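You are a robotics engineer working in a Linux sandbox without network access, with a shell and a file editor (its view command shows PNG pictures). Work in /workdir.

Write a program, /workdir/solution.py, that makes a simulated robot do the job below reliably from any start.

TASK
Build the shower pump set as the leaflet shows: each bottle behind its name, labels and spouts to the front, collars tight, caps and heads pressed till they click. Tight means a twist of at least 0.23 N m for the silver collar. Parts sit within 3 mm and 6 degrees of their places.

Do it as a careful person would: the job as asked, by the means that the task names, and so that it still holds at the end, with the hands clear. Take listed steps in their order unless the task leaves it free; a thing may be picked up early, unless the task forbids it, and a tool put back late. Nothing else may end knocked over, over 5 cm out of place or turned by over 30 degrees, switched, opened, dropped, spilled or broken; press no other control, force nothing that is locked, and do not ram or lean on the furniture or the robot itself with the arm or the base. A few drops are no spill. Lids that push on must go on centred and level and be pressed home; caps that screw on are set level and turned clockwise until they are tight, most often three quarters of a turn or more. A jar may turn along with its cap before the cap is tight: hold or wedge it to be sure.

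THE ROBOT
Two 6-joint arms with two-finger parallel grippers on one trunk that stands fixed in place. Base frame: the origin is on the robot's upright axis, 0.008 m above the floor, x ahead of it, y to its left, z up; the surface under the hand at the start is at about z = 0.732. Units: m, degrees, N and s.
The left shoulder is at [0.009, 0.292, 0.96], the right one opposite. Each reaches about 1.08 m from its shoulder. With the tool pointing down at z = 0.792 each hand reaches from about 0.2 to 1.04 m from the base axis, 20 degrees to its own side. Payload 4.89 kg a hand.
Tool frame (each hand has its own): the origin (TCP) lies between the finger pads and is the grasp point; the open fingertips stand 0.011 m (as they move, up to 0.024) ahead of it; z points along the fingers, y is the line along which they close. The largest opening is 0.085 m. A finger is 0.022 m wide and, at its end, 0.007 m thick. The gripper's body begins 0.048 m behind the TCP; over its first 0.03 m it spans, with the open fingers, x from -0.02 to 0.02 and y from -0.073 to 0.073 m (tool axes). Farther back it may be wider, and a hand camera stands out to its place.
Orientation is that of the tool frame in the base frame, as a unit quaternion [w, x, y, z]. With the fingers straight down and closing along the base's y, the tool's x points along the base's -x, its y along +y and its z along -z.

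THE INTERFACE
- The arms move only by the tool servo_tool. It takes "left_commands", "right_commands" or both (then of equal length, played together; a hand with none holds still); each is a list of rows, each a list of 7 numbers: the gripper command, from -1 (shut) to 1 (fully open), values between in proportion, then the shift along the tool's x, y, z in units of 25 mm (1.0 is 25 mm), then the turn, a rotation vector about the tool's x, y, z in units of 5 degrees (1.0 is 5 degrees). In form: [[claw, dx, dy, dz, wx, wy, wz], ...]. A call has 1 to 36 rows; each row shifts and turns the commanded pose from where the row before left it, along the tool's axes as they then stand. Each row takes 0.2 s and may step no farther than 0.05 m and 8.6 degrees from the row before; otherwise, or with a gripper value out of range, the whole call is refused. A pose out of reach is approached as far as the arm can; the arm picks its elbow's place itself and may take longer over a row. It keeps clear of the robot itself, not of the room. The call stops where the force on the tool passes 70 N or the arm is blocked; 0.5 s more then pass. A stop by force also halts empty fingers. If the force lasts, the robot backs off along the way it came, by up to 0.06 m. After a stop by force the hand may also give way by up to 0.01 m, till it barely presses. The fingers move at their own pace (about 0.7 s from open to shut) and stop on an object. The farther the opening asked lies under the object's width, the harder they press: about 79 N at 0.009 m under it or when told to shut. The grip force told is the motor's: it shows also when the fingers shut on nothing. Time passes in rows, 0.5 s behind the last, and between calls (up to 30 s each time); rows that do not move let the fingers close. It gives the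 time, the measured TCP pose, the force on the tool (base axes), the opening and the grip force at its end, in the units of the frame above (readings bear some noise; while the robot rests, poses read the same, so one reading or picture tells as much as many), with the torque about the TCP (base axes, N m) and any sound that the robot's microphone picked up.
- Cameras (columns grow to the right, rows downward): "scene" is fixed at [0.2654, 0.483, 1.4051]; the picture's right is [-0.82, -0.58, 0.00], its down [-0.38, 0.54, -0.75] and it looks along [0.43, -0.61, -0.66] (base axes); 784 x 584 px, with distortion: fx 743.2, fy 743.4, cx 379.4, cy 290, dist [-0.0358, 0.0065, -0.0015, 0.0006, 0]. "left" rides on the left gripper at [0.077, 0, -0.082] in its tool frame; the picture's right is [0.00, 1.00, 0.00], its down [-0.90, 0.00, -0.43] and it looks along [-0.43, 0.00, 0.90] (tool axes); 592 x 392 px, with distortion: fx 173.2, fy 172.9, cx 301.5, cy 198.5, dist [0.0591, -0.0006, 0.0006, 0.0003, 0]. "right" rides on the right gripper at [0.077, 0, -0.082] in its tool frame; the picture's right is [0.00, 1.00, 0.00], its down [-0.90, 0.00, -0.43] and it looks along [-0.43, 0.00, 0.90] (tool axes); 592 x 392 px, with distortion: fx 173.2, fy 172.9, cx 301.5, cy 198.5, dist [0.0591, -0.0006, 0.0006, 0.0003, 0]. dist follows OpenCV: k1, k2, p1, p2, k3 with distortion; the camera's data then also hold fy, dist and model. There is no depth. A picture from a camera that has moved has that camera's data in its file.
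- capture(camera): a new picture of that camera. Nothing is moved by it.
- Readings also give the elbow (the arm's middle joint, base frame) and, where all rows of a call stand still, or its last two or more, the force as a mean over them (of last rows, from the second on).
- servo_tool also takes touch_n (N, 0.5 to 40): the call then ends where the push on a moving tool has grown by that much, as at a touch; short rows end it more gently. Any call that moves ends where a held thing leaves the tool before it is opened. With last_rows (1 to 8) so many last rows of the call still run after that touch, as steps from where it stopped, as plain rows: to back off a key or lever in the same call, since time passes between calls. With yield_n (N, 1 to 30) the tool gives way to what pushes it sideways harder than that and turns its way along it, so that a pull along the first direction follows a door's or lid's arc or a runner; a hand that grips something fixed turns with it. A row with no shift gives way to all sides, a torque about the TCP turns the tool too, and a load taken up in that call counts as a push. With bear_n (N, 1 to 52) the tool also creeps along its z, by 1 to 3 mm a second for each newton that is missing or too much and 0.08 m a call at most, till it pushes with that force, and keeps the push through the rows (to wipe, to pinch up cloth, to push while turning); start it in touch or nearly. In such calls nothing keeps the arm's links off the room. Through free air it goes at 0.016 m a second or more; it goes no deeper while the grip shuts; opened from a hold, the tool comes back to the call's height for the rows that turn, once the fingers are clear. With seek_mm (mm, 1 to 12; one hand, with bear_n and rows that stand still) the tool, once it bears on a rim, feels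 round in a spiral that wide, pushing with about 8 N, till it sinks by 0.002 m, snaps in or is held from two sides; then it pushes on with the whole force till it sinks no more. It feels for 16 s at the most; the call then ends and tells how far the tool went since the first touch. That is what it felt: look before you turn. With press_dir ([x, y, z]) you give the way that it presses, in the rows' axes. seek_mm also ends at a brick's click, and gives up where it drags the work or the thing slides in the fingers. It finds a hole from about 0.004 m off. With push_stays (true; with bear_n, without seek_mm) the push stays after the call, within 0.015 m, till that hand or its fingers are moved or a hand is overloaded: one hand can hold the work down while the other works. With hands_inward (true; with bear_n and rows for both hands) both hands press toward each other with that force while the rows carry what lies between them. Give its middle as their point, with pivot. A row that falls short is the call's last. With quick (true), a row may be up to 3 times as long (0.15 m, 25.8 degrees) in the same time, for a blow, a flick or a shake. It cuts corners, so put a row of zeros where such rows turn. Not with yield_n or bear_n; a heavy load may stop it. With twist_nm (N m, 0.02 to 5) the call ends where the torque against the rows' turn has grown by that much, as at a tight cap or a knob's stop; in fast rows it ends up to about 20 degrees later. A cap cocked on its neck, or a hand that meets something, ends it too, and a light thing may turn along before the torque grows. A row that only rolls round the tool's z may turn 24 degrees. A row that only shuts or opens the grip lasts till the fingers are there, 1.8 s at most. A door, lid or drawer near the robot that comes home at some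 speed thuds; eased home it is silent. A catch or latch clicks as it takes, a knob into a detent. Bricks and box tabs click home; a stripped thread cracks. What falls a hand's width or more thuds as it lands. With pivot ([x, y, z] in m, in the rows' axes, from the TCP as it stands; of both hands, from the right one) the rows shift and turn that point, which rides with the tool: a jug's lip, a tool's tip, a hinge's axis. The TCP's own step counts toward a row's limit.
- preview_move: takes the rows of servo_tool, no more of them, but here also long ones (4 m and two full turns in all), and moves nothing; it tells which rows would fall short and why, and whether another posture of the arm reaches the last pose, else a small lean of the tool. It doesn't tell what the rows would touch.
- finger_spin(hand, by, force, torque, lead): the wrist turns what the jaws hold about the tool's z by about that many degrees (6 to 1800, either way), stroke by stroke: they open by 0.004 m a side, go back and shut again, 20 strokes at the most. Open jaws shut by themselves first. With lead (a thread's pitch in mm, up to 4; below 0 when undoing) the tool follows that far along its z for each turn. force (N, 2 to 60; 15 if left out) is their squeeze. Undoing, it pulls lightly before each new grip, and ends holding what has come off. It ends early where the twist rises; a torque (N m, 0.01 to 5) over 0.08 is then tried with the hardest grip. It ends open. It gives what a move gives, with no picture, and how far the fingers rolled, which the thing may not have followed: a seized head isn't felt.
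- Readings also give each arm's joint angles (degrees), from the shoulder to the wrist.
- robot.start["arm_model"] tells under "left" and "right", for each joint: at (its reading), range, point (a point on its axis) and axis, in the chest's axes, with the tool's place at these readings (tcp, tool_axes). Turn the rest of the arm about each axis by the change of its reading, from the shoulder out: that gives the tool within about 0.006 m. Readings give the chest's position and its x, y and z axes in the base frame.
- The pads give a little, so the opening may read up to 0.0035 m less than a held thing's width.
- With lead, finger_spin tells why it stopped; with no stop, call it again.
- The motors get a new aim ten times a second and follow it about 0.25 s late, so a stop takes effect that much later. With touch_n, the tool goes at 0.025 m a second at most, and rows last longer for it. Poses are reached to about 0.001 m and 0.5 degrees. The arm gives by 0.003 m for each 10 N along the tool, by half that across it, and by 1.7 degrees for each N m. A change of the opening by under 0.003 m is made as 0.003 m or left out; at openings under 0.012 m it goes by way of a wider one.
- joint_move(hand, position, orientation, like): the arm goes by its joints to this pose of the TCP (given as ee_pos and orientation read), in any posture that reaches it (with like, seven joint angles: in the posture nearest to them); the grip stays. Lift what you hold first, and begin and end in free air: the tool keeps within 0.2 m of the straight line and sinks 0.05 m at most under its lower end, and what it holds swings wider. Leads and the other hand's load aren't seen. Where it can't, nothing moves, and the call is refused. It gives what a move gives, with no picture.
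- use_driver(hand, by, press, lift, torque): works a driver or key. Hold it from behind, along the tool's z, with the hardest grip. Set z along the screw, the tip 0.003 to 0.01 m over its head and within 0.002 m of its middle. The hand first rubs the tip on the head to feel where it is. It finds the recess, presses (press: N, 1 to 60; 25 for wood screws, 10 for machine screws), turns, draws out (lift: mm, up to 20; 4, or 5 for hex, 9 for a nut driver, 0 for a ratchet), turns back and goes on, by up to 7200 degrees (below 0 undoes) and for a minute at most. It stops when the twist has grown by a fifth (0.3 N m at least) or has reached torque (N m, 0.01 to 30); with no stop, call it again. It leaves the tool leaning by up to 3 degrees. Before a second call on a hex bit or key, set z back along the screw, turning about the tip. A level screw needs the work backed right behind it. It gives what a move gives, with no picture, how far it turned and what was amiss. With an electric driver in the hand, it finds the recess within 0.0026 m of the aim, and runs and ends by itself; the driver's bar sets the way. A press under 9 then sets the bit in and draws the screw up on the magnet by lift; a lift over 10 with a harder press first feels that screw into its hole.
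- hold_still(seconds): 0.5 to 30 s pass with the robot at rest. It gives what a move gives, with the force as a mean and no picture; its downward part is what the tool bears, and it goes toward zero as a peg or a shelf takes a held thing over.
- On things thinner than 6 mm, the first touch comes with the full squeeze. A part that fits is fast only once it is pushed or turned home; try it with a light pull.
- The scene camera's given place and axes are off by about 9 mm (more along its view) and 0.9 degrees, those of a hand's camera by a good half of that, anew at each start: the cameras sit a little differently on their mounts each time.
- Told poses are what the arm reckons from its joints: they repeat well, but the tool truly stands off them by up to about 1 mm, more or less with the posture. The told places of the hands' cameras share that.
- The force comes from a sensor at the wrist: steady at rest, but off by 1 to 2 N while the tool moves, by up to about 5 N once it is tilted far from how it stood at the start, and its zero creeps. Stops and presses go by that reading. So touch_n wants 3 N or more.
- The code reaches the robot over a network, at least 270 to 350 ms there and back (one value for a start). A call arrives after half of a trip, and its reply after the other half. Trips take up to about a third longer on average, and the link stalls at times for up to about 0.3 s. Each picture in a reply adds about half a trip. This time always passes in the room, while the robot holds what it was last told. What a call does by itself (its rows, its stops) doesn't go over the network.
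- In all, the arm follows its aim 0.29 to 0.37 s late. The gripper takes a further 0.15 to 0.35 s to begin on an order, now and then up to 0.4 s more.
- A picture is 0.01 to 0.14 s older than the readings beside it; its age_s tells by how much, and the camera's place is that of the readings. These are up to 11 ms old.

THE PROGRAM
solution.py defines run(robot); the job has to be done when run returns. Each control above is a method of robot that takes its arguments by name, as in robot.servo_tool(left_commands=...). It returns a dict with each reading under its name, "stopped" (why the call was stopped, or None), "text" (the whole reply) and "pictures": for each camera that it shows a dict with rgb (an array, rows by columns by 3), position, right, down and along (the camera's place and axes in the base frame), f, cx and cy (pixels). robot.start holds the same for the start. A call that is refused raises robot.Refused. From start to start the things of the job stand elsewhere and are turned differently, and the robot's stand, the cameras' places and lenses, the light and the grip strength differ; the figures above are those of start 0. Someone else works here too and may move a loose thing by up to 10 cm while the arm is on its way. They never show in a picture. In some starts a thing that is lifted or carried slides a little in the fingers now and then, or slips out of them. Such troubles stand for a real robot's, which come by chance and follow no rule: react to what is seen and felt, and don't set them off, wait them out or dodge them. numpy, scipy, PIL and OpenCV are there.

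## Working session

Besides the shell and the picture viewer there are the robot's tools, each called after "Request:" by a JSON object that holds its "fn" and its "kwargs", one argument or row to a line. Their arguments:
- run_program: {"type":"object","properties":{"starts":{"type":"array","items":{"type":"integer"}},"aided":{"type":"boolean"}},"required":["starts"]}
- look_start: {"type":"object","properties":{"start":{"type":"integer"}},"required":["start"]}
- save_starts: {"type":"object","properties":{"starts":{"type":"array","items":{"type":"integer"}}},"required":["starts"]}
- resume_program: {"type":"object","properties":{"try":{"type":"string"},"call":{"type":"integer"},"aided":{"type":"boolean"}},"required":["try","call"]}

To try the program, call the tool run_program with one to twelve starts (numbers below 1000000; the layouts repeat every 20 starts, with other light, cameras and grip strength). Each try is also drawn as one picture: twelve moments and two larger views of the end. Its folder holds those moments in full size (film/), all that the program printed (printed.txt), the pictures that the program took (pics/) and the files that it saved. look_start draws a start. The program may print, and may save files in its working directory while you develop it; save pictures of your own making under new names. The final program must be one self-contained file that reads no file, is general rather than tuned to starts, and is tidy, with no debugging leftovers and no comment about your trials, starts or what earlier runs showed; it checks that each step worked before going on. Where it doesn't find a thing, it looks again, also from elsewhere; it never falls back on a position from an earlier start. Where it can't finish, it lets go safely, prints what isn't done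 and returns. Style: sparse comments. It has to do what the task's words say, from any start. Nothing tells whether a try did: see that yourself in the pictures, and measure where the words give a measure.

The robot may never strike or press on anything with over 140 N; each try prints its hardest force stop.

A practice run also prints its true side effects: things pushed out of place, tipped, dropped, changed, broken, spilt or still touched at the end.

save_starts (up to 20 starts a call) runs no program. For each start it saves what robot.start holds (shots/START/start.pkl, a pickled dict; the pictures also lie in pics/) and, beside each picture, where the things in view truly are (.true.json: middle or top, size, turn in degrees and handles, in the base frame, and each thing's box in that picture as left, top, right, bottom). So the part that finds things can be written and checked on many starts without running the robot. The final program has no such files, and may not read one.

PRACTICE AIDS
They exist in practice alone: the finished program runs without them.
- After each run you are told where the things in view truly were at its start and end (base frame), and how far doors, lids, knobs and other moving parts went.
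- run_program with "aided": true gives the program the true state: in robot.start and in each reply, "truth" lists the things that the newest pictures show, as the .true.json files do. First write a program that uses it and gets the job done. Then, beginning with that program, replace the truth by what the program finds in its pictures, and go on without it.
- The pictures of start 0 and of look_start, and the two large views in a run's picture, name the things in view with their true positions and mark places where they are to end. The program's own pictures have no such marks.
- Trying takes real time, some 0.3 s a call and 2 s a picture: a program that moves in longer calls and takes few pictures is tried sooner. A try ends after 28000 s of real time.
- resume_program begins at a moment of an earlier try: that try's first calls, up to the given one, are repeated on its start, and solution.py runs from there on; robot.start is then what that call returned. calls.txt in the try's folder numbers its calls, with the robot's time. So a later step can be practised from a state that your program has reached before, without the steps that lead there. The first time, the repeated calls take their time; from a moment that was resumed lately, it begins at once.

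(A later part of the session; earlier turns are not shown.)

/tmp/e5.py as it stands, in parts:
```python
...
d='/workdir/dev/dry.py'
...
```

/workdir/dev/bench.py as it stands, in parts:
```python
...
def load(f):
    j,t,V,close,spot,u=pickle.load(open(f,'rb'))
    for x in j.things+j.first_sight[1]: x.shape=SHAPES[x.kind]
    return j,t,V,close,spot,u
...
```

Request:
{"fn": "run_program", "kwargs": {
  "starts": [216,217,218,219,220,221,222,223,224,225,226,227]
}}

```text
start 216: the program ran to its end; ended at 1046 s after 435 calls; force stops 0; side effects: none; picture: runs/072_start216/film.png
truly, at the start (base frame, m): pump stand middle [0.771, -0.193, 0.811], turned -78.0 degrees; black drip tray middle [0.517, -0.101, 0.75], turned 35.0 degrees; drip grate middle [0.429, -0.434, 0.754], turned 108.0 degrees; shampoo refill bottle middle [0.806, 0.156, 0.805], turned -87.0 degrees; white pump middle [0.813, -0.402, 0.834], turned -100.0 degrees; conditioner refill bottle middle [0.848, -0.009, 0.805], turned -71.0 degrees; white pump middle [0.805, -0.447, 0.834], turned -100.0 degrees; body wash refill bottle middle [0.82, 0.067, 0.805], turned 174.0 degrees; white pump middle [0.797, -0.493, 0.834], turned -100.0 degrees; bamboo top plate middle [0.553, 0.118, 0.747], turned -66.0 degrees; silver collar middle [0.761, 0.002, 0.75], turned -85.0 degrees; black pump head middle [0.595, -0.219, 0.752], turned -86.0 degrees; silver collar middle [0.677, 0.004, 0.75], turned -60.0 degrees; black pump head middle [0.519, -0.308, 0.752], turned -86.0 degrees; silver collar middle [0.701, 0.099, 0.75], turned -79.0 degrees; black pump head middle [0.664, -0.387, 0.752], turned 145.0 degrees
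truly, at the end (base frame, m): pump stand middle [0.44, -0.038, 0.811], turned -78.0 degrees; black drip tray middle [0.405, -0.047, 0.765], turned 102.0 degrees; drip grate middle [0.405, -0.046, 0.772], turned -78.0 degrees; shampoo refill bottle middle [0.462, 0.031, 0.819], turned -78.0 degrees; white pump middle [0.461, 0.031, 0.846], turned -169.0 degrees; conditioner refill bottle middle [0.474, -0.031, 0.819], turned -78.0 degrees; white pump middle [0.474, -0.031, 0.846], turned 158.0 degrees; body wash refill bottle middle [0.486, -0.092, 0.819], turned -78.0 degrees; white pump middle [0.487, -0.092, 0.846], turned 126.0 degrees; bamboo top plate middle [0.474, -0.031, 0.863], turned -78.0 degrees; silver collar middle [0.486, -0.092, 0.88], turned -72.0 degrees; black pump head middle [0.444, 0.027, 0.921], turned -78.0 degrees; silver collar middle [0.462, 0.031, 0.88], turned -86.0 degrees; black pump head middle [0.457, -0.035, 0.921], turned -77.0 degrees; silver collar middle [0.474, -0.031, 0.88], turned -99.0 degrees; black pump head middle [0.469, -0.096, 0.921], turned -78.0 degrees

start 217: the program ran to its end; ended at 1076 s after 428 calls; force stops 0; side effects: none; picture: runs/072_start217/film.png
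truly, at the start (base frame, m): pump stand middle [0.724, -0.068, 0.811], turned -100.0 degrees; black drip tray middle [0.452, -0.178, 0.755], turned -105.0 degrees; drip grate middle [0.584, -0.12, 0.758], turned -87.0 degrees; shampoo refill bottle middle [0.74, 0.327, 0.806], turned 110.0 degrees; white pump middle [0.758, -0.261, 0.833], turned -96.0 degrees; conditioner refill bottle middle [0.789, 0.131, 0.806], turned -118.0 degrees; white pump middle [0.753, -0.304, 0.833], turned -96.0 degrees; body wash refill bottle middle [0.71, 0.182, 0.806], turned -84.0 degrees; white pump middle [0.749, -0.347, 0.833], turned -96.0 degrees; bamboo top plate middle [0.483, 0.113, 0.751], turned -110.0 degrees; silver collar middle [0.592, 0.024, 0.754], turned -86.0 degrees; black pump head middle [0.647, -0.24, 0.756], turned -87.0 degrees; silver collar middle [0.582, 0.184, 0.754], turned -81.0 degrees; black pump head middle [0.589, -0.313, 0.756], turned -107.0 degrees; silver collar middle [0.662, 0.239, 0.754], turned -84.0 degrees; black pump head middle [0.66, -0.376, 0.756], turned 131.0 degrees
truly, at the end (base frame, m): pump stand middle [0.696, -0.025, 0.811], turned -115.0 degrees; black drip tray middle [0.665, -0.01, 0.768], turned -115.0 degrees; drip grate middle [0.665, -0.011, 0.775], turned 65.0 degrees; shampoo refill bottle middle [0.75, 0.016, 0.819], turned -115.0 degrees; white pump middle [0.75, 0.016, 0.844], turned 158.0 degrees; conditioner refill bottle middle [0.726, -0.039, 0.819], turned -114.0 degrees; white pump middle [0.726, -0.038, 0.844], turned 162.0 degrees; body wash refill bottle middle [0.701, -0.092, 0.819], turned -114.0 degrees; white pump middle [0.701, -0.092, 0.844], turned 151.0 degrees; bamboo top plate middle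 [0.725, -0.038, 0.86], turned 65.0 degrees; silver collar middle [0.75, 0.016, 0.877], turned -76.0 degrees; black pump head middle [0.734, 0.023, 0.915], turned -115.0 degrees; silver collar middle [0.726, -0.039, 0.877], turned -74.0 degrees; black pump head middle [0.711, -0.031, 0.915], turned -115.0 degrees; silver collar middle [0.701, -0.092, 0.877], turned -74.0 degrees; black pump head middle [0.685, -0.085, 0.915], turned -115.0 degrees

start 218: the program ran to its end; ended at 1448 s after 550 calls; force stops 0; side effects: none; picture: runs/072_start218/film.png
truly, at the start (base frame, m): pump stand middle [0.69, -0.117, 0.809], turned -117.0 degrees; black drip tray middle [0.423, -0.203, 0.751], turned 92.0 degrees; drip grate middle [0.442, -0.449, 0.755], turned -53.0 degrees; shampoo refill bottle middle [0.806, 0.203, 0.804], turned 16.0 degrees; white pump middle [0.753, -0.319, 0.831], turned -99.0 degrees; conditioner refill bottle middle [0.721, 0.073, 0.804], turned -99.0 degrees; white pump middle [0.746, -0.363, 0.831], turned -99.0 degrees; body wash refill bottle middle [0.717, 0.179, 0.804], turned -85.0 degrees; white pump middle [0.738, -0.407, 0.831], turned -99.0 degrees; bamboo top plate middle [0.415, 0.034, 0.748], turned -54.0 degrees; silver collar middle [0.548, 0.009, 0.751], turned -80.0 degrees; black pump head middle [0.506, -0.171, 0.753], turned -99.0 degrees; silver collar middle [0.616, 0.072, 0.751], turned -45.0 degrees; black pump head middle [0.548, -0.294, 0.753], turned -114.0 degrees; silver collar middle [0.574, 0.206, 0.751], turned -101.0 degrees; black pump head middle [0.586, -0.417, 0.753], turned -50.0 degrees
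truly, at the end (base frame, m): pump stand middle [0.65, -0.115, 0.809], turned -103.0 degrees; black drip tray middle [0.614, -0.107, 0.765], turned 77.0 degrees; drip grate middle [0.613, -0.107, 0.772], turned 77.0 degrees; shampoo refill bottle middle [0.696, -0.063, 0.818], turned -104.0 degrees; white pump middle [0.696, -0.063, 0.843], turned -57.0 degrees; conditioner refill bottle middle [0.683, -0.122, 0.818], turned -103.0 degrees; white pump middle [0.683, -0.122, 0.843], turned 165.0 degrees; body wash refill bottle middle [0.668, -0.182, 0.818], turned -103.0 degrees; white pump middle [0.669, -0.181, 0.843], turned 163.0 degrees; bamboo top plate middle [0.683, -0.122, 0.86], turned -103.0 degrees; silver collar middle [0.683, -0.122, 0.877], turned -155.0 degrees; black pump head middle [0.679, -0.059, 0.916], turned -104.0 degrees; silver collar middle [0.696, -0.063, 0.877], turned -126.0 degrees; black pump head middle [0.666, -0.118, 0.916], turned -104.0 degrees; silver collar middle [0.668, -0.182, 0.877], turned -150.0 degrees; black pump head middle [0.652, -0.177, 0.917], turned -103.0 degrees
Trying again: the part slipped out.
Trying again: the part slipped out.

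start 219: the program ran to its end; ended at 1104 s after 443 calls; force stops 0; side effects: none; picture: runs/072_start219/film.png
truly, at the start (base frame, m): pump stand middle [0.696, 0.022, 0.796], turned -179.0 degrees; black drip tray middle [0.562, 0.155, 0.741], turned 178.0 degrees; drip grate middle [0.55, -0.152, 0.745], turned 177.0 degrees; shampoo refill bottle middle [0.89, 0.282, 0.791], turned -9.0 degrees; white pump middle [0.791, -0.198, 0.817], turned -107.0 degrees; conditioner refill bottle middle [0.802, 0.149, 0.791], turned -109.0 degrees; white pump middle [0.779, -0.238, 0.817], turned -107.0 degrees; body wash refill bottle middle [0.885, 0.193, 0.791], turned -15.0 degrees; white pump middle [0.766, -0.278, 0.817], turned -107.0 degrees; bamboo top plate middle [0.506, 0.324, 0.738], turned 57.0 degrees; silver collar middle [0.699, 0.145, 0.741], turned -103.0 degrees; black pump head middle [0.594, -0.207, 0.743], turned -104.0 degrees; silver collar middle [0.619, 0.219, 0.741], turned -89.0 degrees; black pump head middle [0.61, -0.252, 0.743], turned -92.0 degrees; silver collar middle [0.711, 0.199, 0.741], turned -105.0 degrees; black pump head middle [0.619, -0.36, 0.743], turned -93.0 degrees
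truly, at the end (base frame, m): pump stand middle [0.697, 0.021, 0.796], turned -179.0 degrees; black drip tray middle [0.696, 0.054, 0.754], turned -179.0 degrees; drip grate middle [0.697, 0.054, 0.761], turned -179.0 degrees; shampoo refill bottle middle [0.755, -0.009, 0.804], turned -179.0 degrees; white pump middle [0.755, -0.008, 0.828], turned 59.0 degrees; conditioner refill bottle middle [0.698, -0.01, 0.804], turned -179.0 degrees; white pump middle [0.698, -0.011, 0.828], turned 91.0 degrees; body wash refill bottle middle [0.64, -0.012, 0.804], turned -179.0 degrees; white pump middle [0.64, -0.012, 0.828], turned 92.0 degrees; bamboo top plate middle [0.697, -0.01, 0.844], turned 1.0 degrees; silver collar middle [0.755, -0.009, 0.859], turned -130.0 degrees; black pump head middle [0.64, 0.004, 0.897], turned -179.0 degrees; silver collar middle [0.64, -0.012, 0.859], turned -57.0 degrees; black pump head middle [0.698, 0.006, 0.897], turned -179.0 degrees; silver collar middle [0.698, -0.01, 0.859], turned -72.0 degrees; black pump head middle [0.755, 0.008, 0.897], turned -179.0 degrees

start 220: the program ran to its end; ended at 1020 s after 442 calls; force stops 0; side effects: none; picture: runs/072_start220/film.png
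truly, at the start (base frame, m): pump stand middle [0.683, -0.176, 0.8], turned -96.0 degrees; black drip tray middle [0.54, -0.152, 0.74], turned -97.0 degrees; drip grate middle [0.442, -0.186, 0.744], turned 110.0 degrees; shampoo refill bottle middle [0.758, 0.195, 0.795], turned -87.0 degrees; white pump middle [0.736, -0.392, 0.823], turned -115.0 degrees; conditioner refill bottle middle [0.761, -0.009, 0.795], turned -94.0 degrees; white pump middle [0.717, -0.433, 0.823], turned -115.0 degrees; body wash refill bottle middle [0.76, 0.1, 0.795], turned -128.0 degrees; white pump middle [0.698, -0.475, 0.823], turned -115.0 degrees; bamboo top plate middle [0.516, 0.093, 0.737], turned 120.0 degrees; silver collar middle [0.696, 0.016, 0.74], turned -84.0 degrees; black pump head middle [0.567, -0.339, 0.742], turned -56.0 degrees; silver collar middle [0.644, 0.051, 0.74], turned -96.0 degrees; black pump head middle [0.543, -0.393, 0.742], turned -88.0 degrees; silver collar middle [0.672, 0.12, 0.74], turned 11.0 degrees; black pump head middle [0.582, -0.472, 0.742], turned -129.0 degrees
truly, at the end (base frame, m): pump stand middle [0.44, -0.174, 0.8], turned -96.0 degrees; black drip tray middle [0.404, -0.17, 0.755], turned -97.0 degrees; drip grate middle [0.404, -0.17, 0.762], turned -96.0 degrees; shampoo refill bottle middle [0.481, -0.115, 0.809], turned -95.0 degrees; white pump middle [0.481, -0.115, 0.835], turned -179.0 degrees; conditioner refill bottle middle [0.474, -0.177, 0.809], turned -95.0 degrees; white pump middle [0.474, -0.177, 0.835], turned 174.0 degrees; body wash refill bottle middle [0.467, -0.24, 0.809], turned -95.0 degrees; white pump middle [0.467, -0.24, 0.835], turned 175.0 degrees; bamboo top plate middle [0.474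, -0.177, 0.852], turned 84.0 degrees; silver collar middle [0.474, -0.177, 0.869], turned -179.0 degrees; black pump head middle [0.463, -0.113, 0.91], turned -97.0 degrees; silver collar middle [0.481, -0.115, 0.869], turned 173.0 degrees; black pump head middle [0.457, -0.175, 0.91], turned -97.0 degrees; silver collar middle [0.467, -0.24, 0.869], turned 4.0 degrees; black pump head middle [0.45, -0.238, 0.91], turned -96.0 degrees
Trying again: the cap has moved.

start 221: the program ran to its end; ended at 981 s after 428 calls; force stops 0; side effects: none; picture: runs/072_start221/film.png
truly, at the start (base frame, m): pump stand middle [0.817, -0.066, 0.812], turned -76.0 degrees; black drip tray middle [0.649, 0.008, 0.754], turned 92.0 degrees; drip grate middle [0.645, -0.263, 0.757], turned -95.0 degrees; shampoo refill bottle middle [0.795, 0.324, 0.806], turned -120.0 degrees; white pump middle [0.912, -0.281, 0.834], turned -83.0 degrees; conditioner refill bottle middle [0.831, 0.137, 0.806], turned -77.0 degrees; white pump middle [0.917, -0.325, 0.834], turned -83.0 degrees; body wash refill bottle middle [0.832, 0.247, 0.806], turned -71.0 degrees; white pump middle [0.922, -0.369, 0.834], turned -83.0 degrees; bamboo top plate middle [0.92, 0.164, 0.75], turned 95.0 degrees; silver collar middle [0.753, 0.116, 0.753], turned -82.0 degrees; black pump head middle [0.82, -0.241, 0.755], turned -84.0 degrees; silver collar middle [0.667, 0.163, 0.753], turned -83.0 degrees; black pump head middle [0.726, -0.283, 0.755], turned -70.0 degrees; silver collar middle [0.621, 0.231, 0.753], turned 19.0 degrees; black pump head middle [0.767, -0.355, 0.755], turned -100.0 degrees
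truly, at the end (base frame, m): pump stand middle [0.636, -0.056, 0.812], turned -76.0 degrees; black drip tray middle [0.602, -0.065, 0.767], turned 104.0 degrees; drip grate middle [0.602, -0.065, 0.775], turned -76.0 degrees; shampoo refill bottle middle [0.653, 0.011, 0.82], turned -76.0 degrees; white pump middle [0.669, -0.048, 0.846], turned -73.0 degrees; conditioner refill bottle middle [0.669, -0.048, 0.82], turned -76.0 degrees; white pump middle [0.653, 0.012, 0.846], turned -58.0 degrees; body wash refill bottle middle [0.683, -0.108, 0.82], turned -76.0 degrees; white pump middle [0.683, -0.108, 0.846], turned -88.0 degrees; bamboo top plate middle [0.668, -0.049, 0.862], turned 104.0 degrees; silver collar middle [0.653, 0.011, 0.879], turned -17.0 degrees; black pump head middle [0.667, -0.112, 0.919], turned -76.0 degrees; silver collar middle [0.669, -0.048, 0.879], turned 54.0 degrees; black pump head middle [0.636, 0.008, 0.919], turned -76.0 degrees; silver collar middle [0.683, -0.108, 0.879], turned 135.0 degrees; black pump head middle [0.652, -0.052, 0.919], turned -76.0 degrees

start 222: the program ran to its end; ended at 1328 s after 494 calls; force stops 0; side effects: none; picture: runs/072_start222/film.png
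truly, at the start (base frame, m): pump stand middle [0.783, 0.115, 0.821], turned 9.0 degrees; black drip tray middle [0.531, -0.15, 0.759], turned -155.0 degrees; drip grate middle [0.663, -0.327, 0.763], turned 5.0 degrees; shampoo refill bottle middle [0.831, 0.37, 0.815], turned -87.0 degrees; white pump middle [0.875, -0.096, 0.844], turned -81.0 degrees; conditioner refill bottle middle [0.809, 0.253, 0.815], turned -102.0 degrees; white pump middle [0.882, -0.143, 0.844], turned -81.0 degrees; body wash refill bottle middle [0.75, 0.354, 0.815], turned 31.0 degrees; white pump middle [0.89, -0.189, 0.844], turned -81.0 degrees; bamboo top plate middle [0.492, 0.15, 0.755], turned -134.0 degrees; silver collar middle [0.718, 0.268, 0.758], turned 142.0 degrees; black pump head middle [0.639, -0.036, 0.76], turned -117.0 degrees; silver collar middle [0.658, 0.295, 0.758], turned -168.0 degrees; black pump head middle [0.725, -0.122, 0.76], turned -59.0 degrees; silver collar middle [0.592, 0.32, 0.758], turned -102.0 degrees; black pump head middle [0.673, -0.24, 0.76], turned -100.0 degrees
truly, at the end (base frame, m): pump stand middle [0.531, -0.206, 0.821], turned 84.0 degrees; black drip tray middle [0.568, -0.21, 0.774], turned 83.0 degrees; drip grate middle [0.567, -0.21, 0.781], turned 83.0 degrees; shampoo refill bottle middle [0.487, -0.265, 0.829], turned 83.0 degrees; white pump middle [0.502, -0.137, 0.857], turned -128.0 degrees; conditioner refill bottle middle [0.496, -0.202, 0.829], turned 83.0 degrees; white pump middle [0.495, -0.202, 0.857], turned -133.0 degrees; body wash refill bottle middle [0.502, -0.137, 0.829], turned 83.0 degrees; white pump middle [0.488, -0.266, 0.857], turned -158.0 degrees; bamboo top plate middle [0.495, -0.201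, 0.874], turned 84.0 degrees; silver collar middle [0.487, -0.265, 0.892], turned 37.0 degrees; black pump head middle [0.506, -0.268, 0.935], turned 84.0 degrees; silver collar middle [0.496, -0.202, 0.892], turned 89.0 degrees; black pump head middle [0.52, -0.14, 0.935], turned 83.0 degrees; silver collar middle [0.502, -0.137, 0.892], turned 138.0 degrees; black pump head middle [0.513, -0.204, 0.934], turned 84.0 degrees
Trying again: the grate has moved.
Trying again: the part slipped out.

start 223: the program ran to its end; ended at 1246 s after 464 calls; force stops 0; side effects: none; picture: runs/072_start223/film.png
truly, at the start (base frame, m): pump stand middle [0.847, 0.115, 0.817], turned 96.0 degrees; black drip tray middle [0.535, 0.153, 0.755], turned 28.0 degrees; drip grate middle [0.592, -0.009, 0.758], turned -111.0 degrees; shampoo refill bottle middle [0.835, 0.487, 0.811], turned -96.0 degrees; white pump middle [0.882, -0.094, 0.84], turned -95.0 degrees; conditioner refill bottle middle [0.816, 0.297, 0.811], turned -139.0 degrees; white pump middle [0.878, -0.141, 0.84], turned -95.0 degrees; body wash refill bottle middle [0.808, 0.388, 0.811], turned 134.0 degrees; white pump middle [0.874, -0.188, 0.84], turned -95.0 degrees; bamboo top plate middle [0.577, 0.403, 0.751], turned 99.0 degrees; silver collar middle [0.707, 0.248, 0.754], turned -76.0 degrees; black pump head middle [0.73, 0.036, 0.756], turned -65.0 degrees; silver collar middle [0.663, 0.317, 0.754], turned -88.0 degrees; black pump head middle [0.746, -0.047, 0.756], turned -121.0 degrees; silver collar middle [0.694, 0.458, 0.754], turned -63.0 degrees; black pump head middle [0.677, -0.176, 0.756], turned -81.0 degrees
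truly, at the end (base frame, m): pump stand middle [0.591, 0.034, 0.817], turned 96.0 degrees; black drip tray middle [0.629, 0.037, 0.769], turned 96.0 degrees; drip grate middle [0.628, 0.038, 0.777], turned 96.0 degrees; shampoo refill bottle middle [0.563, -0.036, 0.825], turned 96.0 degrees; white pump middle [0.549, 0.095, 0.853], turned -142.0 degrees; conditioner refill bottle middle [0.556, 0.029, 0.825], turned 96.0 degrees; white pump middle [0.556, 0.029, 0.853], turned -152.0 degrees; body wash refill bottle middle [0.548, 0.094, 0.825], turned 97.0 degrees; white pump middle [0.563, -0.035, 0.853], turned -152.0 degrees; bamboo top plate middle [0.555, 0.03, 0.871], turned -84.0 degrees; silver collar middle [0.563, -0.036, 0.888], turned -8.0 degrees; black pump head middle [0.574, 0.031, 0.93], turned 96.0 degrees; silver collar middle [0.556, 0.029, 0.888], turned -31.0 degrees; black pump head middle [0.567, 0.097, 0.93], turned 96.0 degrees; silver collar middle [0.548, 0.094, 0.888], turned 4.0 degrees; black pump head middle [0.582, -0.033, 0.93], turned 96.0 degrees

start 224: the program ran to its end; ended at 1061 s after 462 calls; force stops 0; side effects: none; picture: runs/072_start224/film.png
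truly, at the start (base frame, m): pump stand middle [0.746, -0.074, 0.807], turned -89.0 degrees; black drip tray middle [0.545, -0.105, 0.744], turned -33.0 degrees; drip grate middle [0.493, -0.279, 0.748], turned 19.0 degrees; shampoo refill bottle middle [0.813, 0.315, 0.801], turned -70.0 degrees; white pump middle [0.811, -0.271, 0.831], turned -94.0 degrees; conditioner refill bottle middle [0.825, 0.109, 0.801], turned -107.0 degrees; white pump middle [0.807, -0.319, 0.831], turned -94.0 degrees; body wash refill bottle middle [0.806, 0.233, 0.801], turned -114.0 degrees; white pump middle [0.803, -0.366, 0.831], turned -94.0 degrees; bamboo top plate middle [0.543, 0.231, 0.741], turned -92.0 degrees; silver collar middle [0.752, 0.103, 0.744], turned -111.0 degrees; black pump head middle [0.694, -0.25, 0.746], turned 111.0 degrees; silver collar middle [0.608, 0.039, 0.744], turned -120.0 degrees; black pump head middle [0.667, -0.299, 0.746], turned -94.0 degrees; silver collar middle [0.655, 0.107, 0.744], turned 82.0 degrees; black pump head middle [0.634, -0.367, 0.746], turned 152.0 degrees
truly, at the end (base frame, m): pump stand middle [0.485, -0.144, 0.807], turned -88.0 degrees; black drip tray middle [0.446, -0.145, 0.759], turned 92.0 degrees; drip grate middle [0.447, -0.145, 0.767], turned -88.0 degrees; shampoo refill bottle middle [0.519, -0.077, 0.816], turned -89.0 degrees; white pump middle [0.519, -0.077, 0.844], turned -30.0 degrees; conditioner refill bottle middle [0.521, -0.143, 0.816], turned -87.0 degrees; white pump middle [0.521, -0.143, 0.844], turned 155.0 degrees; body wash refill bottle middle [0.523, -0.209, 0.816], turned -86.0 degrees; white pump middle [0.523, -0.209, 0.844], turned -177.0 degrees; bamboo top plate middle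 [0.521, -0.143, 0.862], turned -88.0 degrees; silver collar middle [0.523, -0.209, 0.88], turned -135.0 degrees; black pump head middle [0.503, -0.143, 0.923], turned -90.0 degrees; silver collar middle [0.519, -0.077, 0.88], turned -87.0 degrees; black pump head middle [0.504, -0.209, 0.923], turned -88.0 degrees; silver collar middle [0.521, -0.143, 0.88], turned 91.0 degrees; black pump head middle [0.501, -0.077, 0.923], turned -88.0 degrees

start 225: the program ran to its end; ended at 2502 s after 965 calls; force stops 0; side effects: none; picture: runs/072_start225/film.png
truly, at the start (base frame, m): pump stand middle [0.743, -0.001, 0.8], turned -85.0 degrees; black drip tray middle [0.537, 0.039, 0.743], turned 35.0 degrees; drip grate middle [0.863, -0.009, 0.746], turned 105.0 degrees; shampoo refill bottle middle [0.825, 0.261, 0.795], turned -82.0 degrees; white pump middle [0.858, -0.218, 0.822], turned -101.0 degrees; conditioner refill bottle middle [0.841, 0.171, 0.795], turned -60.0 degrees; white pump middle [0.849, -0.261, 0.822], turned -101.0 degrees; body wash refill bottle middle [0.74, 0.294, 0.795], turned -100.0 degrees; white pump middle [0.841, -0.304, 0.822], turned -101.0 degrees; bamboo top plate middle [0.511, 0.261, 0.739], turned 74.0 degrees; silver collar middle [0.753, 0.208, 0.742], turned 136.0 degrees; black pump head middle [0.642, -0.187, 0.744], turned -85.0 degrees; silver collar middle [0.671, 0.189, 0.742], turned -114.0 degrees; black pump head middle [0.725, -0.207, 0.744], turned -31.0 degrees; silver collar middle [0.656, 0.317, 0.742], turned -75.0 degrees; black pump head middle [0.743, -0.309, 0.744], turned -65.0 degrees
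truly, at the end (base frame, m): pump stand middle [0.691, 0.003, 0.8], turned -87.0 degrees; black drip tray middle [0.655, 0.002, 0.756], turned 93.0 degrees; drip grate middle [0.655, 0.003, 0.764], turned -86.0 degrees; shampoo refill bottle middle [0.72, 0.065, 0.808], turned -87.0 degrees; white pump middle [0.72, 0.065, 0.834], turned -145.0 degrees; conditioner refill bottle middle [0.723, 0.006, 0.808], turned -87.0 degrees; white pump middle [0.727, -0.056, 0.834], turned -64.0 degrees; body wash refill bottle middle [0.727, -0.056, 0.808], turned -87.0 degrees; white pump middle [0.724, 0.006, 0.834], turned -32.0 degrees; bamboo top plate middle [0.724, 0.005, 0.85], turned 93.0 degrees; silver collar middle [0.72, 0.065, 0.867], turned 48.0 degrees; black pump head middle [0.703, 0.064, 0.906], turned -87.0 degrees; silver collar middle [0.723, 0.006, 0.867], turned 98.0 degrees; black pump head middle [0.707, 0.005, 0.906], turned -87.0 degrees; silver collar middle [0.727, -0.056, 0.867], turned -137.0 degrees; black pump head middle [0.71, -0.056, 0.906], turned -87.0 degrees
Trying again: the part slipped out.
Trying again: the cap has moved.
Trying again: the cap does not sit right.
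Trying again: the cap does not sit right.
Trying again: the hand met something on its way to the cap.
Trying again: the cap was not gripped.
Trying again: the cap cannot be reached.
Trying again: the cap was not gripped.
Trying again: the cap was not gripped.
Trying again: no arm can bring the cap to its place.
Trying again: stopped in row 1 (left hand): the held thing left the tool; the commanded pose is now the measured one.
Trying again: no arm can bring the cap to its place.

start 226: the program ran to its end; ended at 1124 s after 462 calls; force stops 0; side effects: none; picture: runs/072_start226/film.png
truly, at the start (base frame, m): pump stand middle [0.796, -0.121, 0.82], turned 179.0 degrees; black drip tray middle [0.591, -0.103, 0.759], turned 101.0 degrees; drip grate middle [0.59, -0.319, 0.762], turned -63.0 degrees; shampoo refill bottle middle [0.886, 0.315, 0.814], turned -56.0 degrees; white pump middle [0.802, -0.298, 0.843], turned -98.0 degrees; conditioner refill bottle middle [0.906, 0.076, 0.814], turned -111.0 degrees; white pump middle [0.796, -0.345, 0.843], turned -98.0 degrees; body wash refill bottle middle [0.914, 0.19, 0.814], turned -79.0 degrees; white pump middle [0.789, -0.391, 0.843], turned -98.0 degrees; bamboo top plate middle [0.616, 0.222, 0.755], turned -106.0 degrees; silver collar middle [0.817, 0.001, 0.758], turned 155.0 degrees; black pump head middle [0.733, -0.226, 0.76], turned -97.0 degrees; silver collar middle [0.722, 0.186, 0.758], turned -107.0 degrees; black pump head middle [0.708, -0.289, 0.76], turned -94.0 degrees; silver collar middle [0.784, 0.157, 0.758], turned 154.0 degrees; black pump head middle [0.704, -0.345, 0.76], turned -94.0 degrees
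truly, at the end (base frame, m): pump stand middle [0.62, -0.054, 0.82], turned 178.0 degrees; black drip tray middle [0.621, -0.017, 0.773], turned -1.0 degrees; drip grate middle [0.621, -0.017, 0.781], turned -1.0 degrees; shampoo refill bottle middle [0.684, -0.091, 0.829], turned 178.0 degrees; white pump middle [0.684, -0.091, 0.856], turned 107.0 degrees; conditioner refill bottle middle [0.619, -0.089, 0.829], turned 178.0 degrees; white pump middle [0.619, -0.089, 0.856], turned 84.0 degrees; body wash refill bottle middle [0.556, -0.089, 0.829], turned 178.0 degrees; white pump middle [0.555, -0.088, 0.856], turned 96.0 degrees; bamboo top plate middle [0.619, -0.089, 0.873], turned -2.0 degrees; silver collar middle [0.684, -0.091, 0.891], turned -22.0 degrees; black pump head middle [0.685, -0.073, 0.933], turned 179.0 degrees; silver collar middle [0.619, -0.089, 0.891], turned 77.0 degrees; black pump head middle [0.619, -0.071, 0.933], turned 178.0 degrees; silver collar middle [0.556, -0.089, 0.891], turned -28.0 degrees; black pump head middle [0.556, -0.07, 0.933], turned 178.0 degrees

start 227: the program ran to its end; ended at 1211 s after 531 calls; force stops 0; side effects: none; picture: runs/072_start227/film.png
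truly, at the start (base frame, m): pump stand middle [0.85, -0.064, 0.804], turned -165.0 degrees; black drip tray middle [0.664, -0.062, 0.747], turned -95.0 degrees; drip grate middle [0.551, -0.083, 0.75], turned -59.0 degrees; shampoo refill bottle middle [0.933, 0.248, 0.798], turned -123.0 degrees; white pump middle [0.84, -0.329, 0.825], turned -96.0 degrees; conditioner refill bottle middle [0.812, 0.084, 0.798], turned 138.0 degrees; white pump middle [0.835, -0.372, 0.825], turned -96.0 degrees; body wash refill bottle middle [0.894, 0.126, 0.798], turned 18.0 degrees; white pump middle [0.831, -0.415, 0.825], turned -96.0 degrees; bamboo top plate middle [0.545, 0.16, 0.744], turned 127.0 degrees; silver collar middle [0.722, 0.087, 0.746], turned -90.0 degrees; black pump head middle [0.686, -0.253, 0.748], turned -95.0 degrees; silver collar middle [0.713, 0.155, 0.746], turned -122.0 degrees; black pump head middle [0.687, -0.207, 0.748], turned -76.0 degrees; silver collar middle [0.755, 0.256, 0.746], turned -59.0 degrees; black pump head middle [0.664, -0.31, 0.748], turned -64.0 degrees
truly, at the end (base frame, m): pump stand middle [0.65, -0.055, 0.804], turned -165.0 degrees; black drip tray middle [0.641, -0.021, 0.76], turned -165.0 degrees; drip grate middle [0.641, -0.021, 0.768], turned -165.0 degrees; shampoo refill bottle middle [0.716, -0.071, 0.812], turned -165.0 degrees; white pump middle [0.716, -0.071, 0.837], turned 90.0 degrees; conditioner refill bottle middle [0.658, -0.086, 0.812], turned -166.0 degrees; white pump middle [0.658, -0.086, 0.837], turned 91.0 degrees; body wash refill bottle middle [0.601, -0.101, 0.812], turned -165.0 degrees; white pump middle [0.601, -0.101, 0.837], turned 103.0 degrees; bamboo top plate middle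 [0.658, -0.086, 0.853], turned 15.0 degrees; silver collar middle [0.716, -0.071, 0.869], turned -122.0 degrees; black pump head middle [0.596, -0.084, 0.908], turned -165.0 degrees; silver collar middle [0.658, -0.086, 0.869], turned -8.0 degrees; black pump head middle [0.654, -0.07, 0.908], turned -165.0 degrees; silver collar middle [0.601, -0.101, 0.869], turned 107.0 degrees; black pump head middle [0.712, -0.054, 0.908], turned -166.0 degrees
```

```bash
cd /workdir; cat dev/ends.py; python dev/ends.py 072 "0.474,-0.031,0.863;0.725,-0.038,0.86;0.683,-0.122,0.86;0.697,-0.01,0.844;0.474,-0.177,0.852;0.668,-0.049,0.862;0.495,-0.201,0.874;0.555,0.03,0.871;0.521,-0.143,0.862;0.724,0.005,0.85;0.619,-0.089,0.873;0.658,-0.086,0.853"; ls runs/072_start225/film; for s in 216 217 218 219 220 221 222 223 224 225 226 227; do echo $s $(grep -c -i snap runs/072_start$s/calls.txt); done; head -5 runs/072_start225/calls.txt
```

```text
# python dev/ends.py PREFIX "x,y,z;..." : the last hand picture and the last film frame round the stand
import sys,glob,json,cv2,numpy as np
from PIL import Image
tiles=[]
for d,p in zip(sorted(glob.glob(f'/workdir/runs/{sys.argv[1]}*')),sys.argv[2].split(';')):
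    p=np.array(eval(p)); f=sorted(glob.glob(d+'/pics/*.png'),key=lambda f:int(f.split('/')[-1].split('_')[0]))[-1]
    c=json.load(open(f[:-3]+'json')); c=c.get('camera',c) if isinstance(c.get('camera'),dict) else c
    q=np.array([c['right'],c['down'],c['along']])@(p-c['position']); x,y=q[:2]/q[2]*c['f']+[c['cx'],c['cy']]
    t=cv2.resize(cv2.getRectSubPix(np.array(Image.open(f).convert('RGB')),(300,240),(float(x),float(y))),(450,360),interpolation=cv2.INTER_CUBIC)
    cv2.putText(t,d[-3:],(5,22),0,.8,(255,0,0),2); tiles.append(t)
while len(tiles)%4: tiles.append(0*tiles[0])
Image.fromarray(np.vstack([np.hstack(tiles[i:i+4]) for i in range(0,len(tiles),4)])).save('/workdir/pics/ends.png')
00_0s.png
01_87s.png
02_155s.png
03_226s.png
04_357s.png
05_566s.png
06_882s.png
07_1163s.png
08_1444s.png
09_1697s.png
10_2086s.png
11_2502s.png
216 0
217 0
218 0
219 0
220 0
221 0
222 0
223 0
224 0
225 0
226 0
227 0
1 2.0 s servo_tool
2 2.3 s capture
3 2.8 s capture
4 6.3 s servo_tool
5 6.7 s capture
```

View /workdir/pics/ends.png

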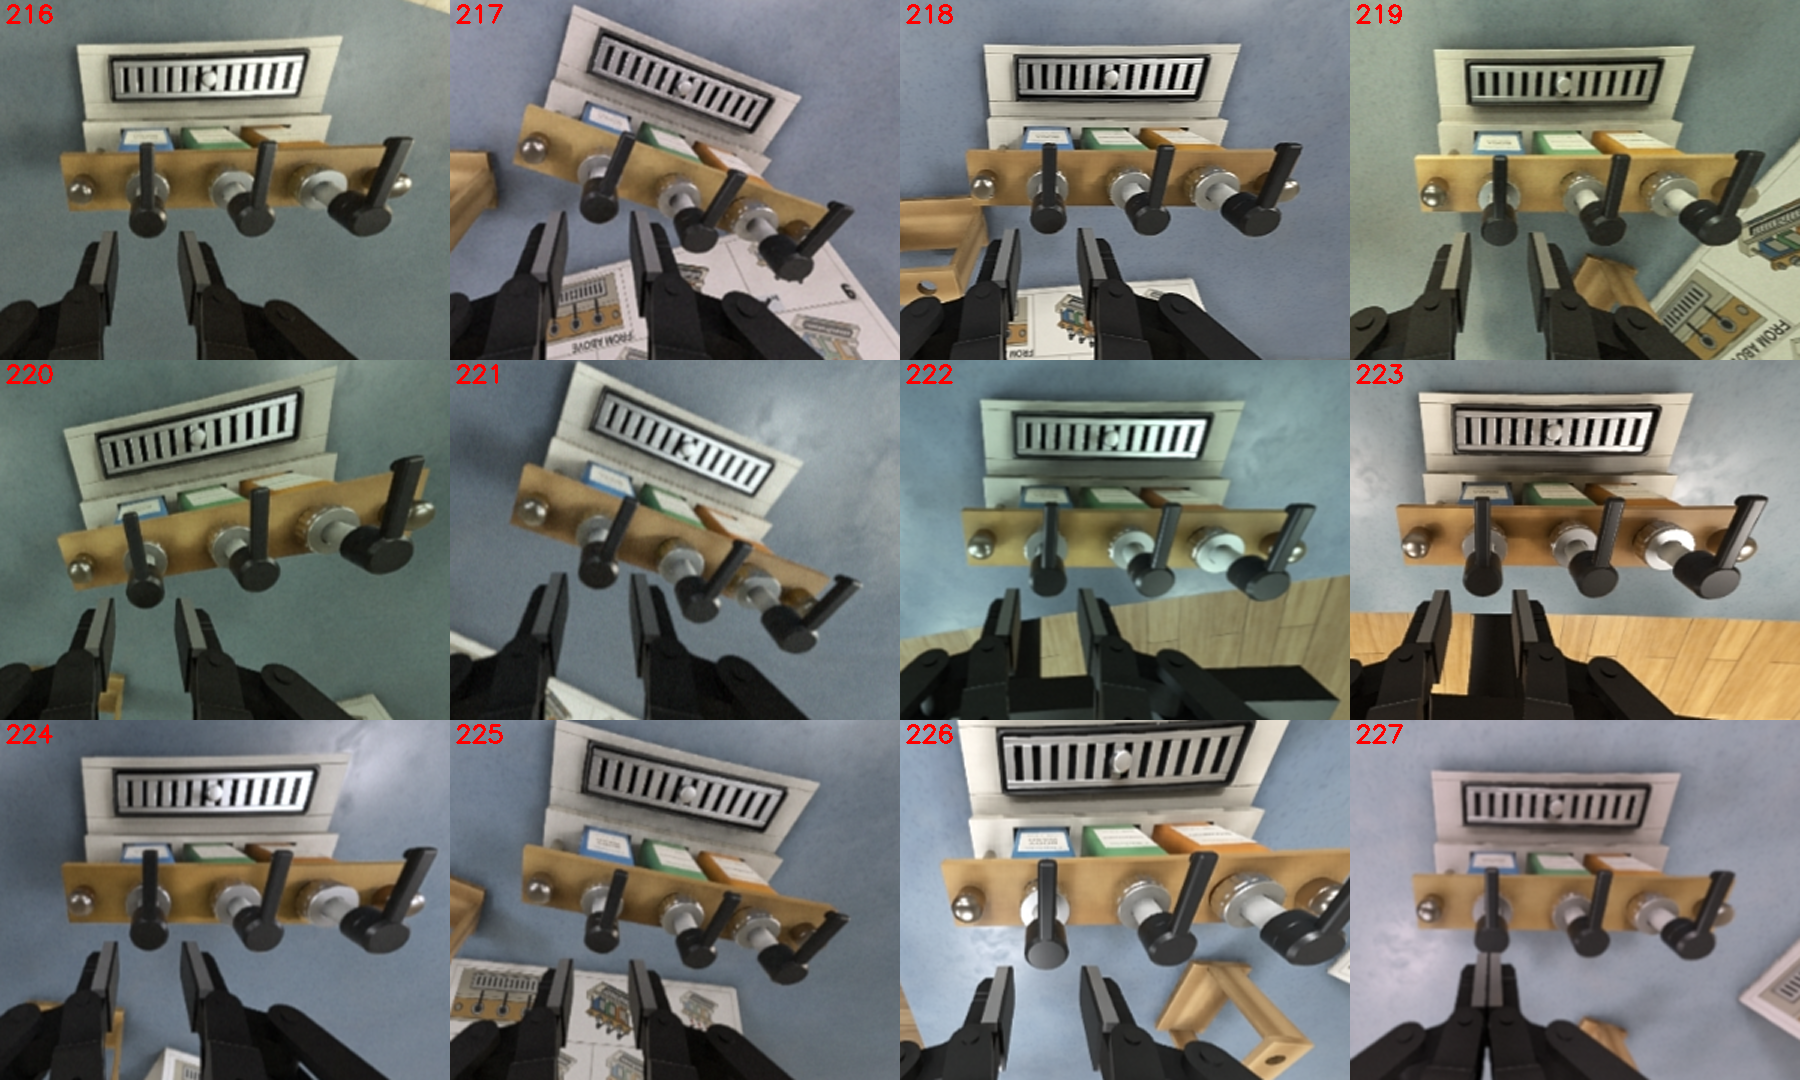

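View /workdir/runs/072_start225/film.png

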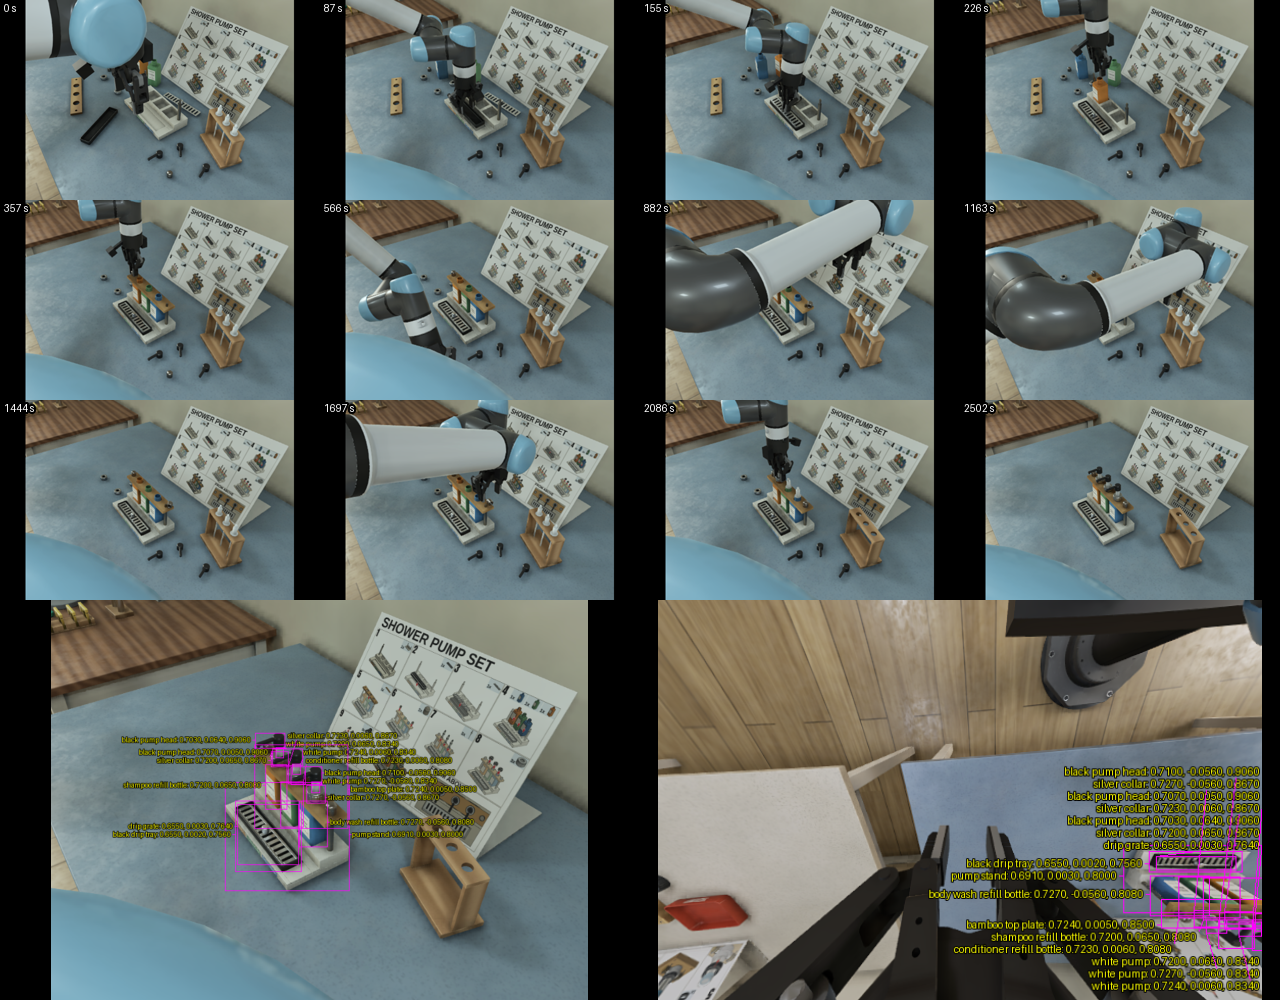

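```bash
cd /workdir; md5sum solution.py runs/072_start225/solution.py; ls -la pics/ends.png
```

```text
7f9444c0655fa2b8fc930743367d8c98  solution.py
7f9444c0655fa2b8fc930743367d8c98  runs/072_start225/solution.py
-rw-r--r-- 1 agent agent 2159314 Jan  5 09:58 pics/ends.png
```

```bash
cd /workdir; cat > /tmp/tiles.py <<'EOF'
import sys,glob,json,cv2,numpy as np
from PIL import Image
def tiles(d,p,sel,size=(360,270)):
    out=[]
    fs=sorted(glob.glob(d+'/pics/*.png'),key=lambda f:int(f.split('/')[-1].split('_')[0]))
    near=[]
    for f in fs:
        c=json.load(open(f[:-3]+'json')); c=c['camera'] if isinstance(c.get('camera'),dict) else c
        q=np.array([c['right'],c['down'],c['along']])@(np.array(p)-c['position'])
        if q[2]>0.05 and np.linalg.norm(q)<0.27: near.append((f,q[:2]/q[2]*c['f']+[c['cx'],c['cy']]))
    print(d,len(fs),[f.split('/')[-1][:3] for f,_ in near])
    for f,(x,y) in sel(near):
        t=cv2.resize(cv2.getRectSubPix(np.array(Image.open(f).convert('RGB')),size,(float(x),float(y))),(480,360),interpolation=cv2.INTER_CUBIC)
        cv2.putText(t,d[-3:]+' '+f.split('/')[-1][:-4],(5,22),0,.7,(255,0,0),2); out.append(t)
    return out
def save(t,name):
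    while len(t)%4: t.append(0*t[0])
    Image.fromarray(np.vstack([np.hstack(t[i:i+4]) for i in range(0,len(t),4)])).save(name)
if __name__=='__main__':
    save(tiles('runs/072_start225',(0.724,0.005,0.85),lambda n:n[-22:-6:4])+tiles('runs/072_start227',(0.658,-0.086,0.853),lambda n:n[-30:-10:5]),'pics/caps_final.png')
EOF
python /tmp/tiles.py
python -m pyflakes solution.py 2>&1 | head; grep -n "log(\|open(\|truth\|pickle\|import \|print(" solution.py; grep -n "#" solution.py
```

```text
runs/072_start225 319 ['016', '030', '034', '037', '045', '050', '058', '062', '066', '071', '073', '080', '087', '090', '097', '104', '110', '113', '116', '123', '126', '133', '136', '144', '153', '156', '163', '172', '174', '182', '191', '193', '206', '220', '233', '321', '323', '327', '331', '337', '351', '353', '356', '359', '361', '375', '377', '382', '384', '394', '410', '426', '428', '435', '453', '477', '495', '511', '513', '518', '520', '527', '551', '578', '593', '611', '613', '615', '618', '620', '624', '626', '628', '631', '633', '635', '637', '639', '641', '657', '665', '668', '673', '678', '680', '682', '685', '689', '691', '693', '695', '699', '701', '703', '718', '725', '732', '748', '762', '765', '776', '786', '789', '796', '804', '807', '812', '823', '828', '832', '838', '841', '880', '882', '888', '891', '928', '936', '939', '974', '979', '982', '984', '992', '100', '100', '100', '101', '101', '102', '102']
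runs/072_start227 110 ['027', '048', '052', '056', '058', '066', '069', '076', '083', '096', '099', '103', '113', '116', '124', '130', '138', '145', '155', '159', '164', '174', '176', '180', '192', '194', '212', '225', '237', '239', '250', '264', '279', '285', '295', '298', '304', '317', '322', '327', '333', '336', '382', '392', '395', '442', '451', '454', '492', '499', '502', '505', '518', '520', '526', '528', '542', '544', '550', '552', '569', '582']
python3.13: No module named pyflakes
2:import collections
3:import contextlib
4:import copy
5:import functools
6:import itertools
8:import cv2
9:import numpy as np
10:from numpy.linalg import norm, solve
11:from scipy import fft, ndimage
12:from scipy.spatial import ConvexHull
13:from scipy.spatial.transform import Rotation
626:    return np.log(sample(view.rgb, view.project(points)[None])[0] + 5.0)
1830:                print(f'Trying again: {trouble}.')
1847:        print(f'Stopped: {trouble}.')
1849:        print('Not fitted:', ', '.join(f'{kind} {slot + 1}' for kind, slot in job.steps))
80:# Shapes, in mm for a set of nominal size. The front of every part is its -y side.
168:# The heights at which a part that has fallen may lie, and its ways of lying.
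271:# Seeing
673:# Moving
680:SINK = 8 * MM  # the most in one row, so that a force stop comes in time
681:GIVE = 0.3 * MM  # for each newton
825:# Planning
837:    # Jaws told to shut grip hardest, which a head needs to be pushed on.
840:# Grips by a wall or through holes, to fetch a part that lies against something.
846:# The first grip on a fallen part serves to right it, the others to fetch it out of a tight place.
860:# Cost, skew, shift and depth: the first is the proper one, the others are for want of room.
1067:# The job
1069:# Where parts go, in the leaflet's order and in mm from the stand: their heights when set on and when home,
1070:# how far above the first they meet their seat, and the turns that they may have.
1087:# For each attempt at a seat, by how many mm the aim is shifted and its corners are swung round.
1112:    # Finding things
1312:    # Handling things
1537:    # Fitting parts
1589:                # A head that neither clicks nor sinks stands on the rim of its stem.
1648:                # With a weak grip, twisting works a head far enough on to stay there when it is let go.
1769:            # What has clicked is fast, and lifting it for another attempt would lift the stand.
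```

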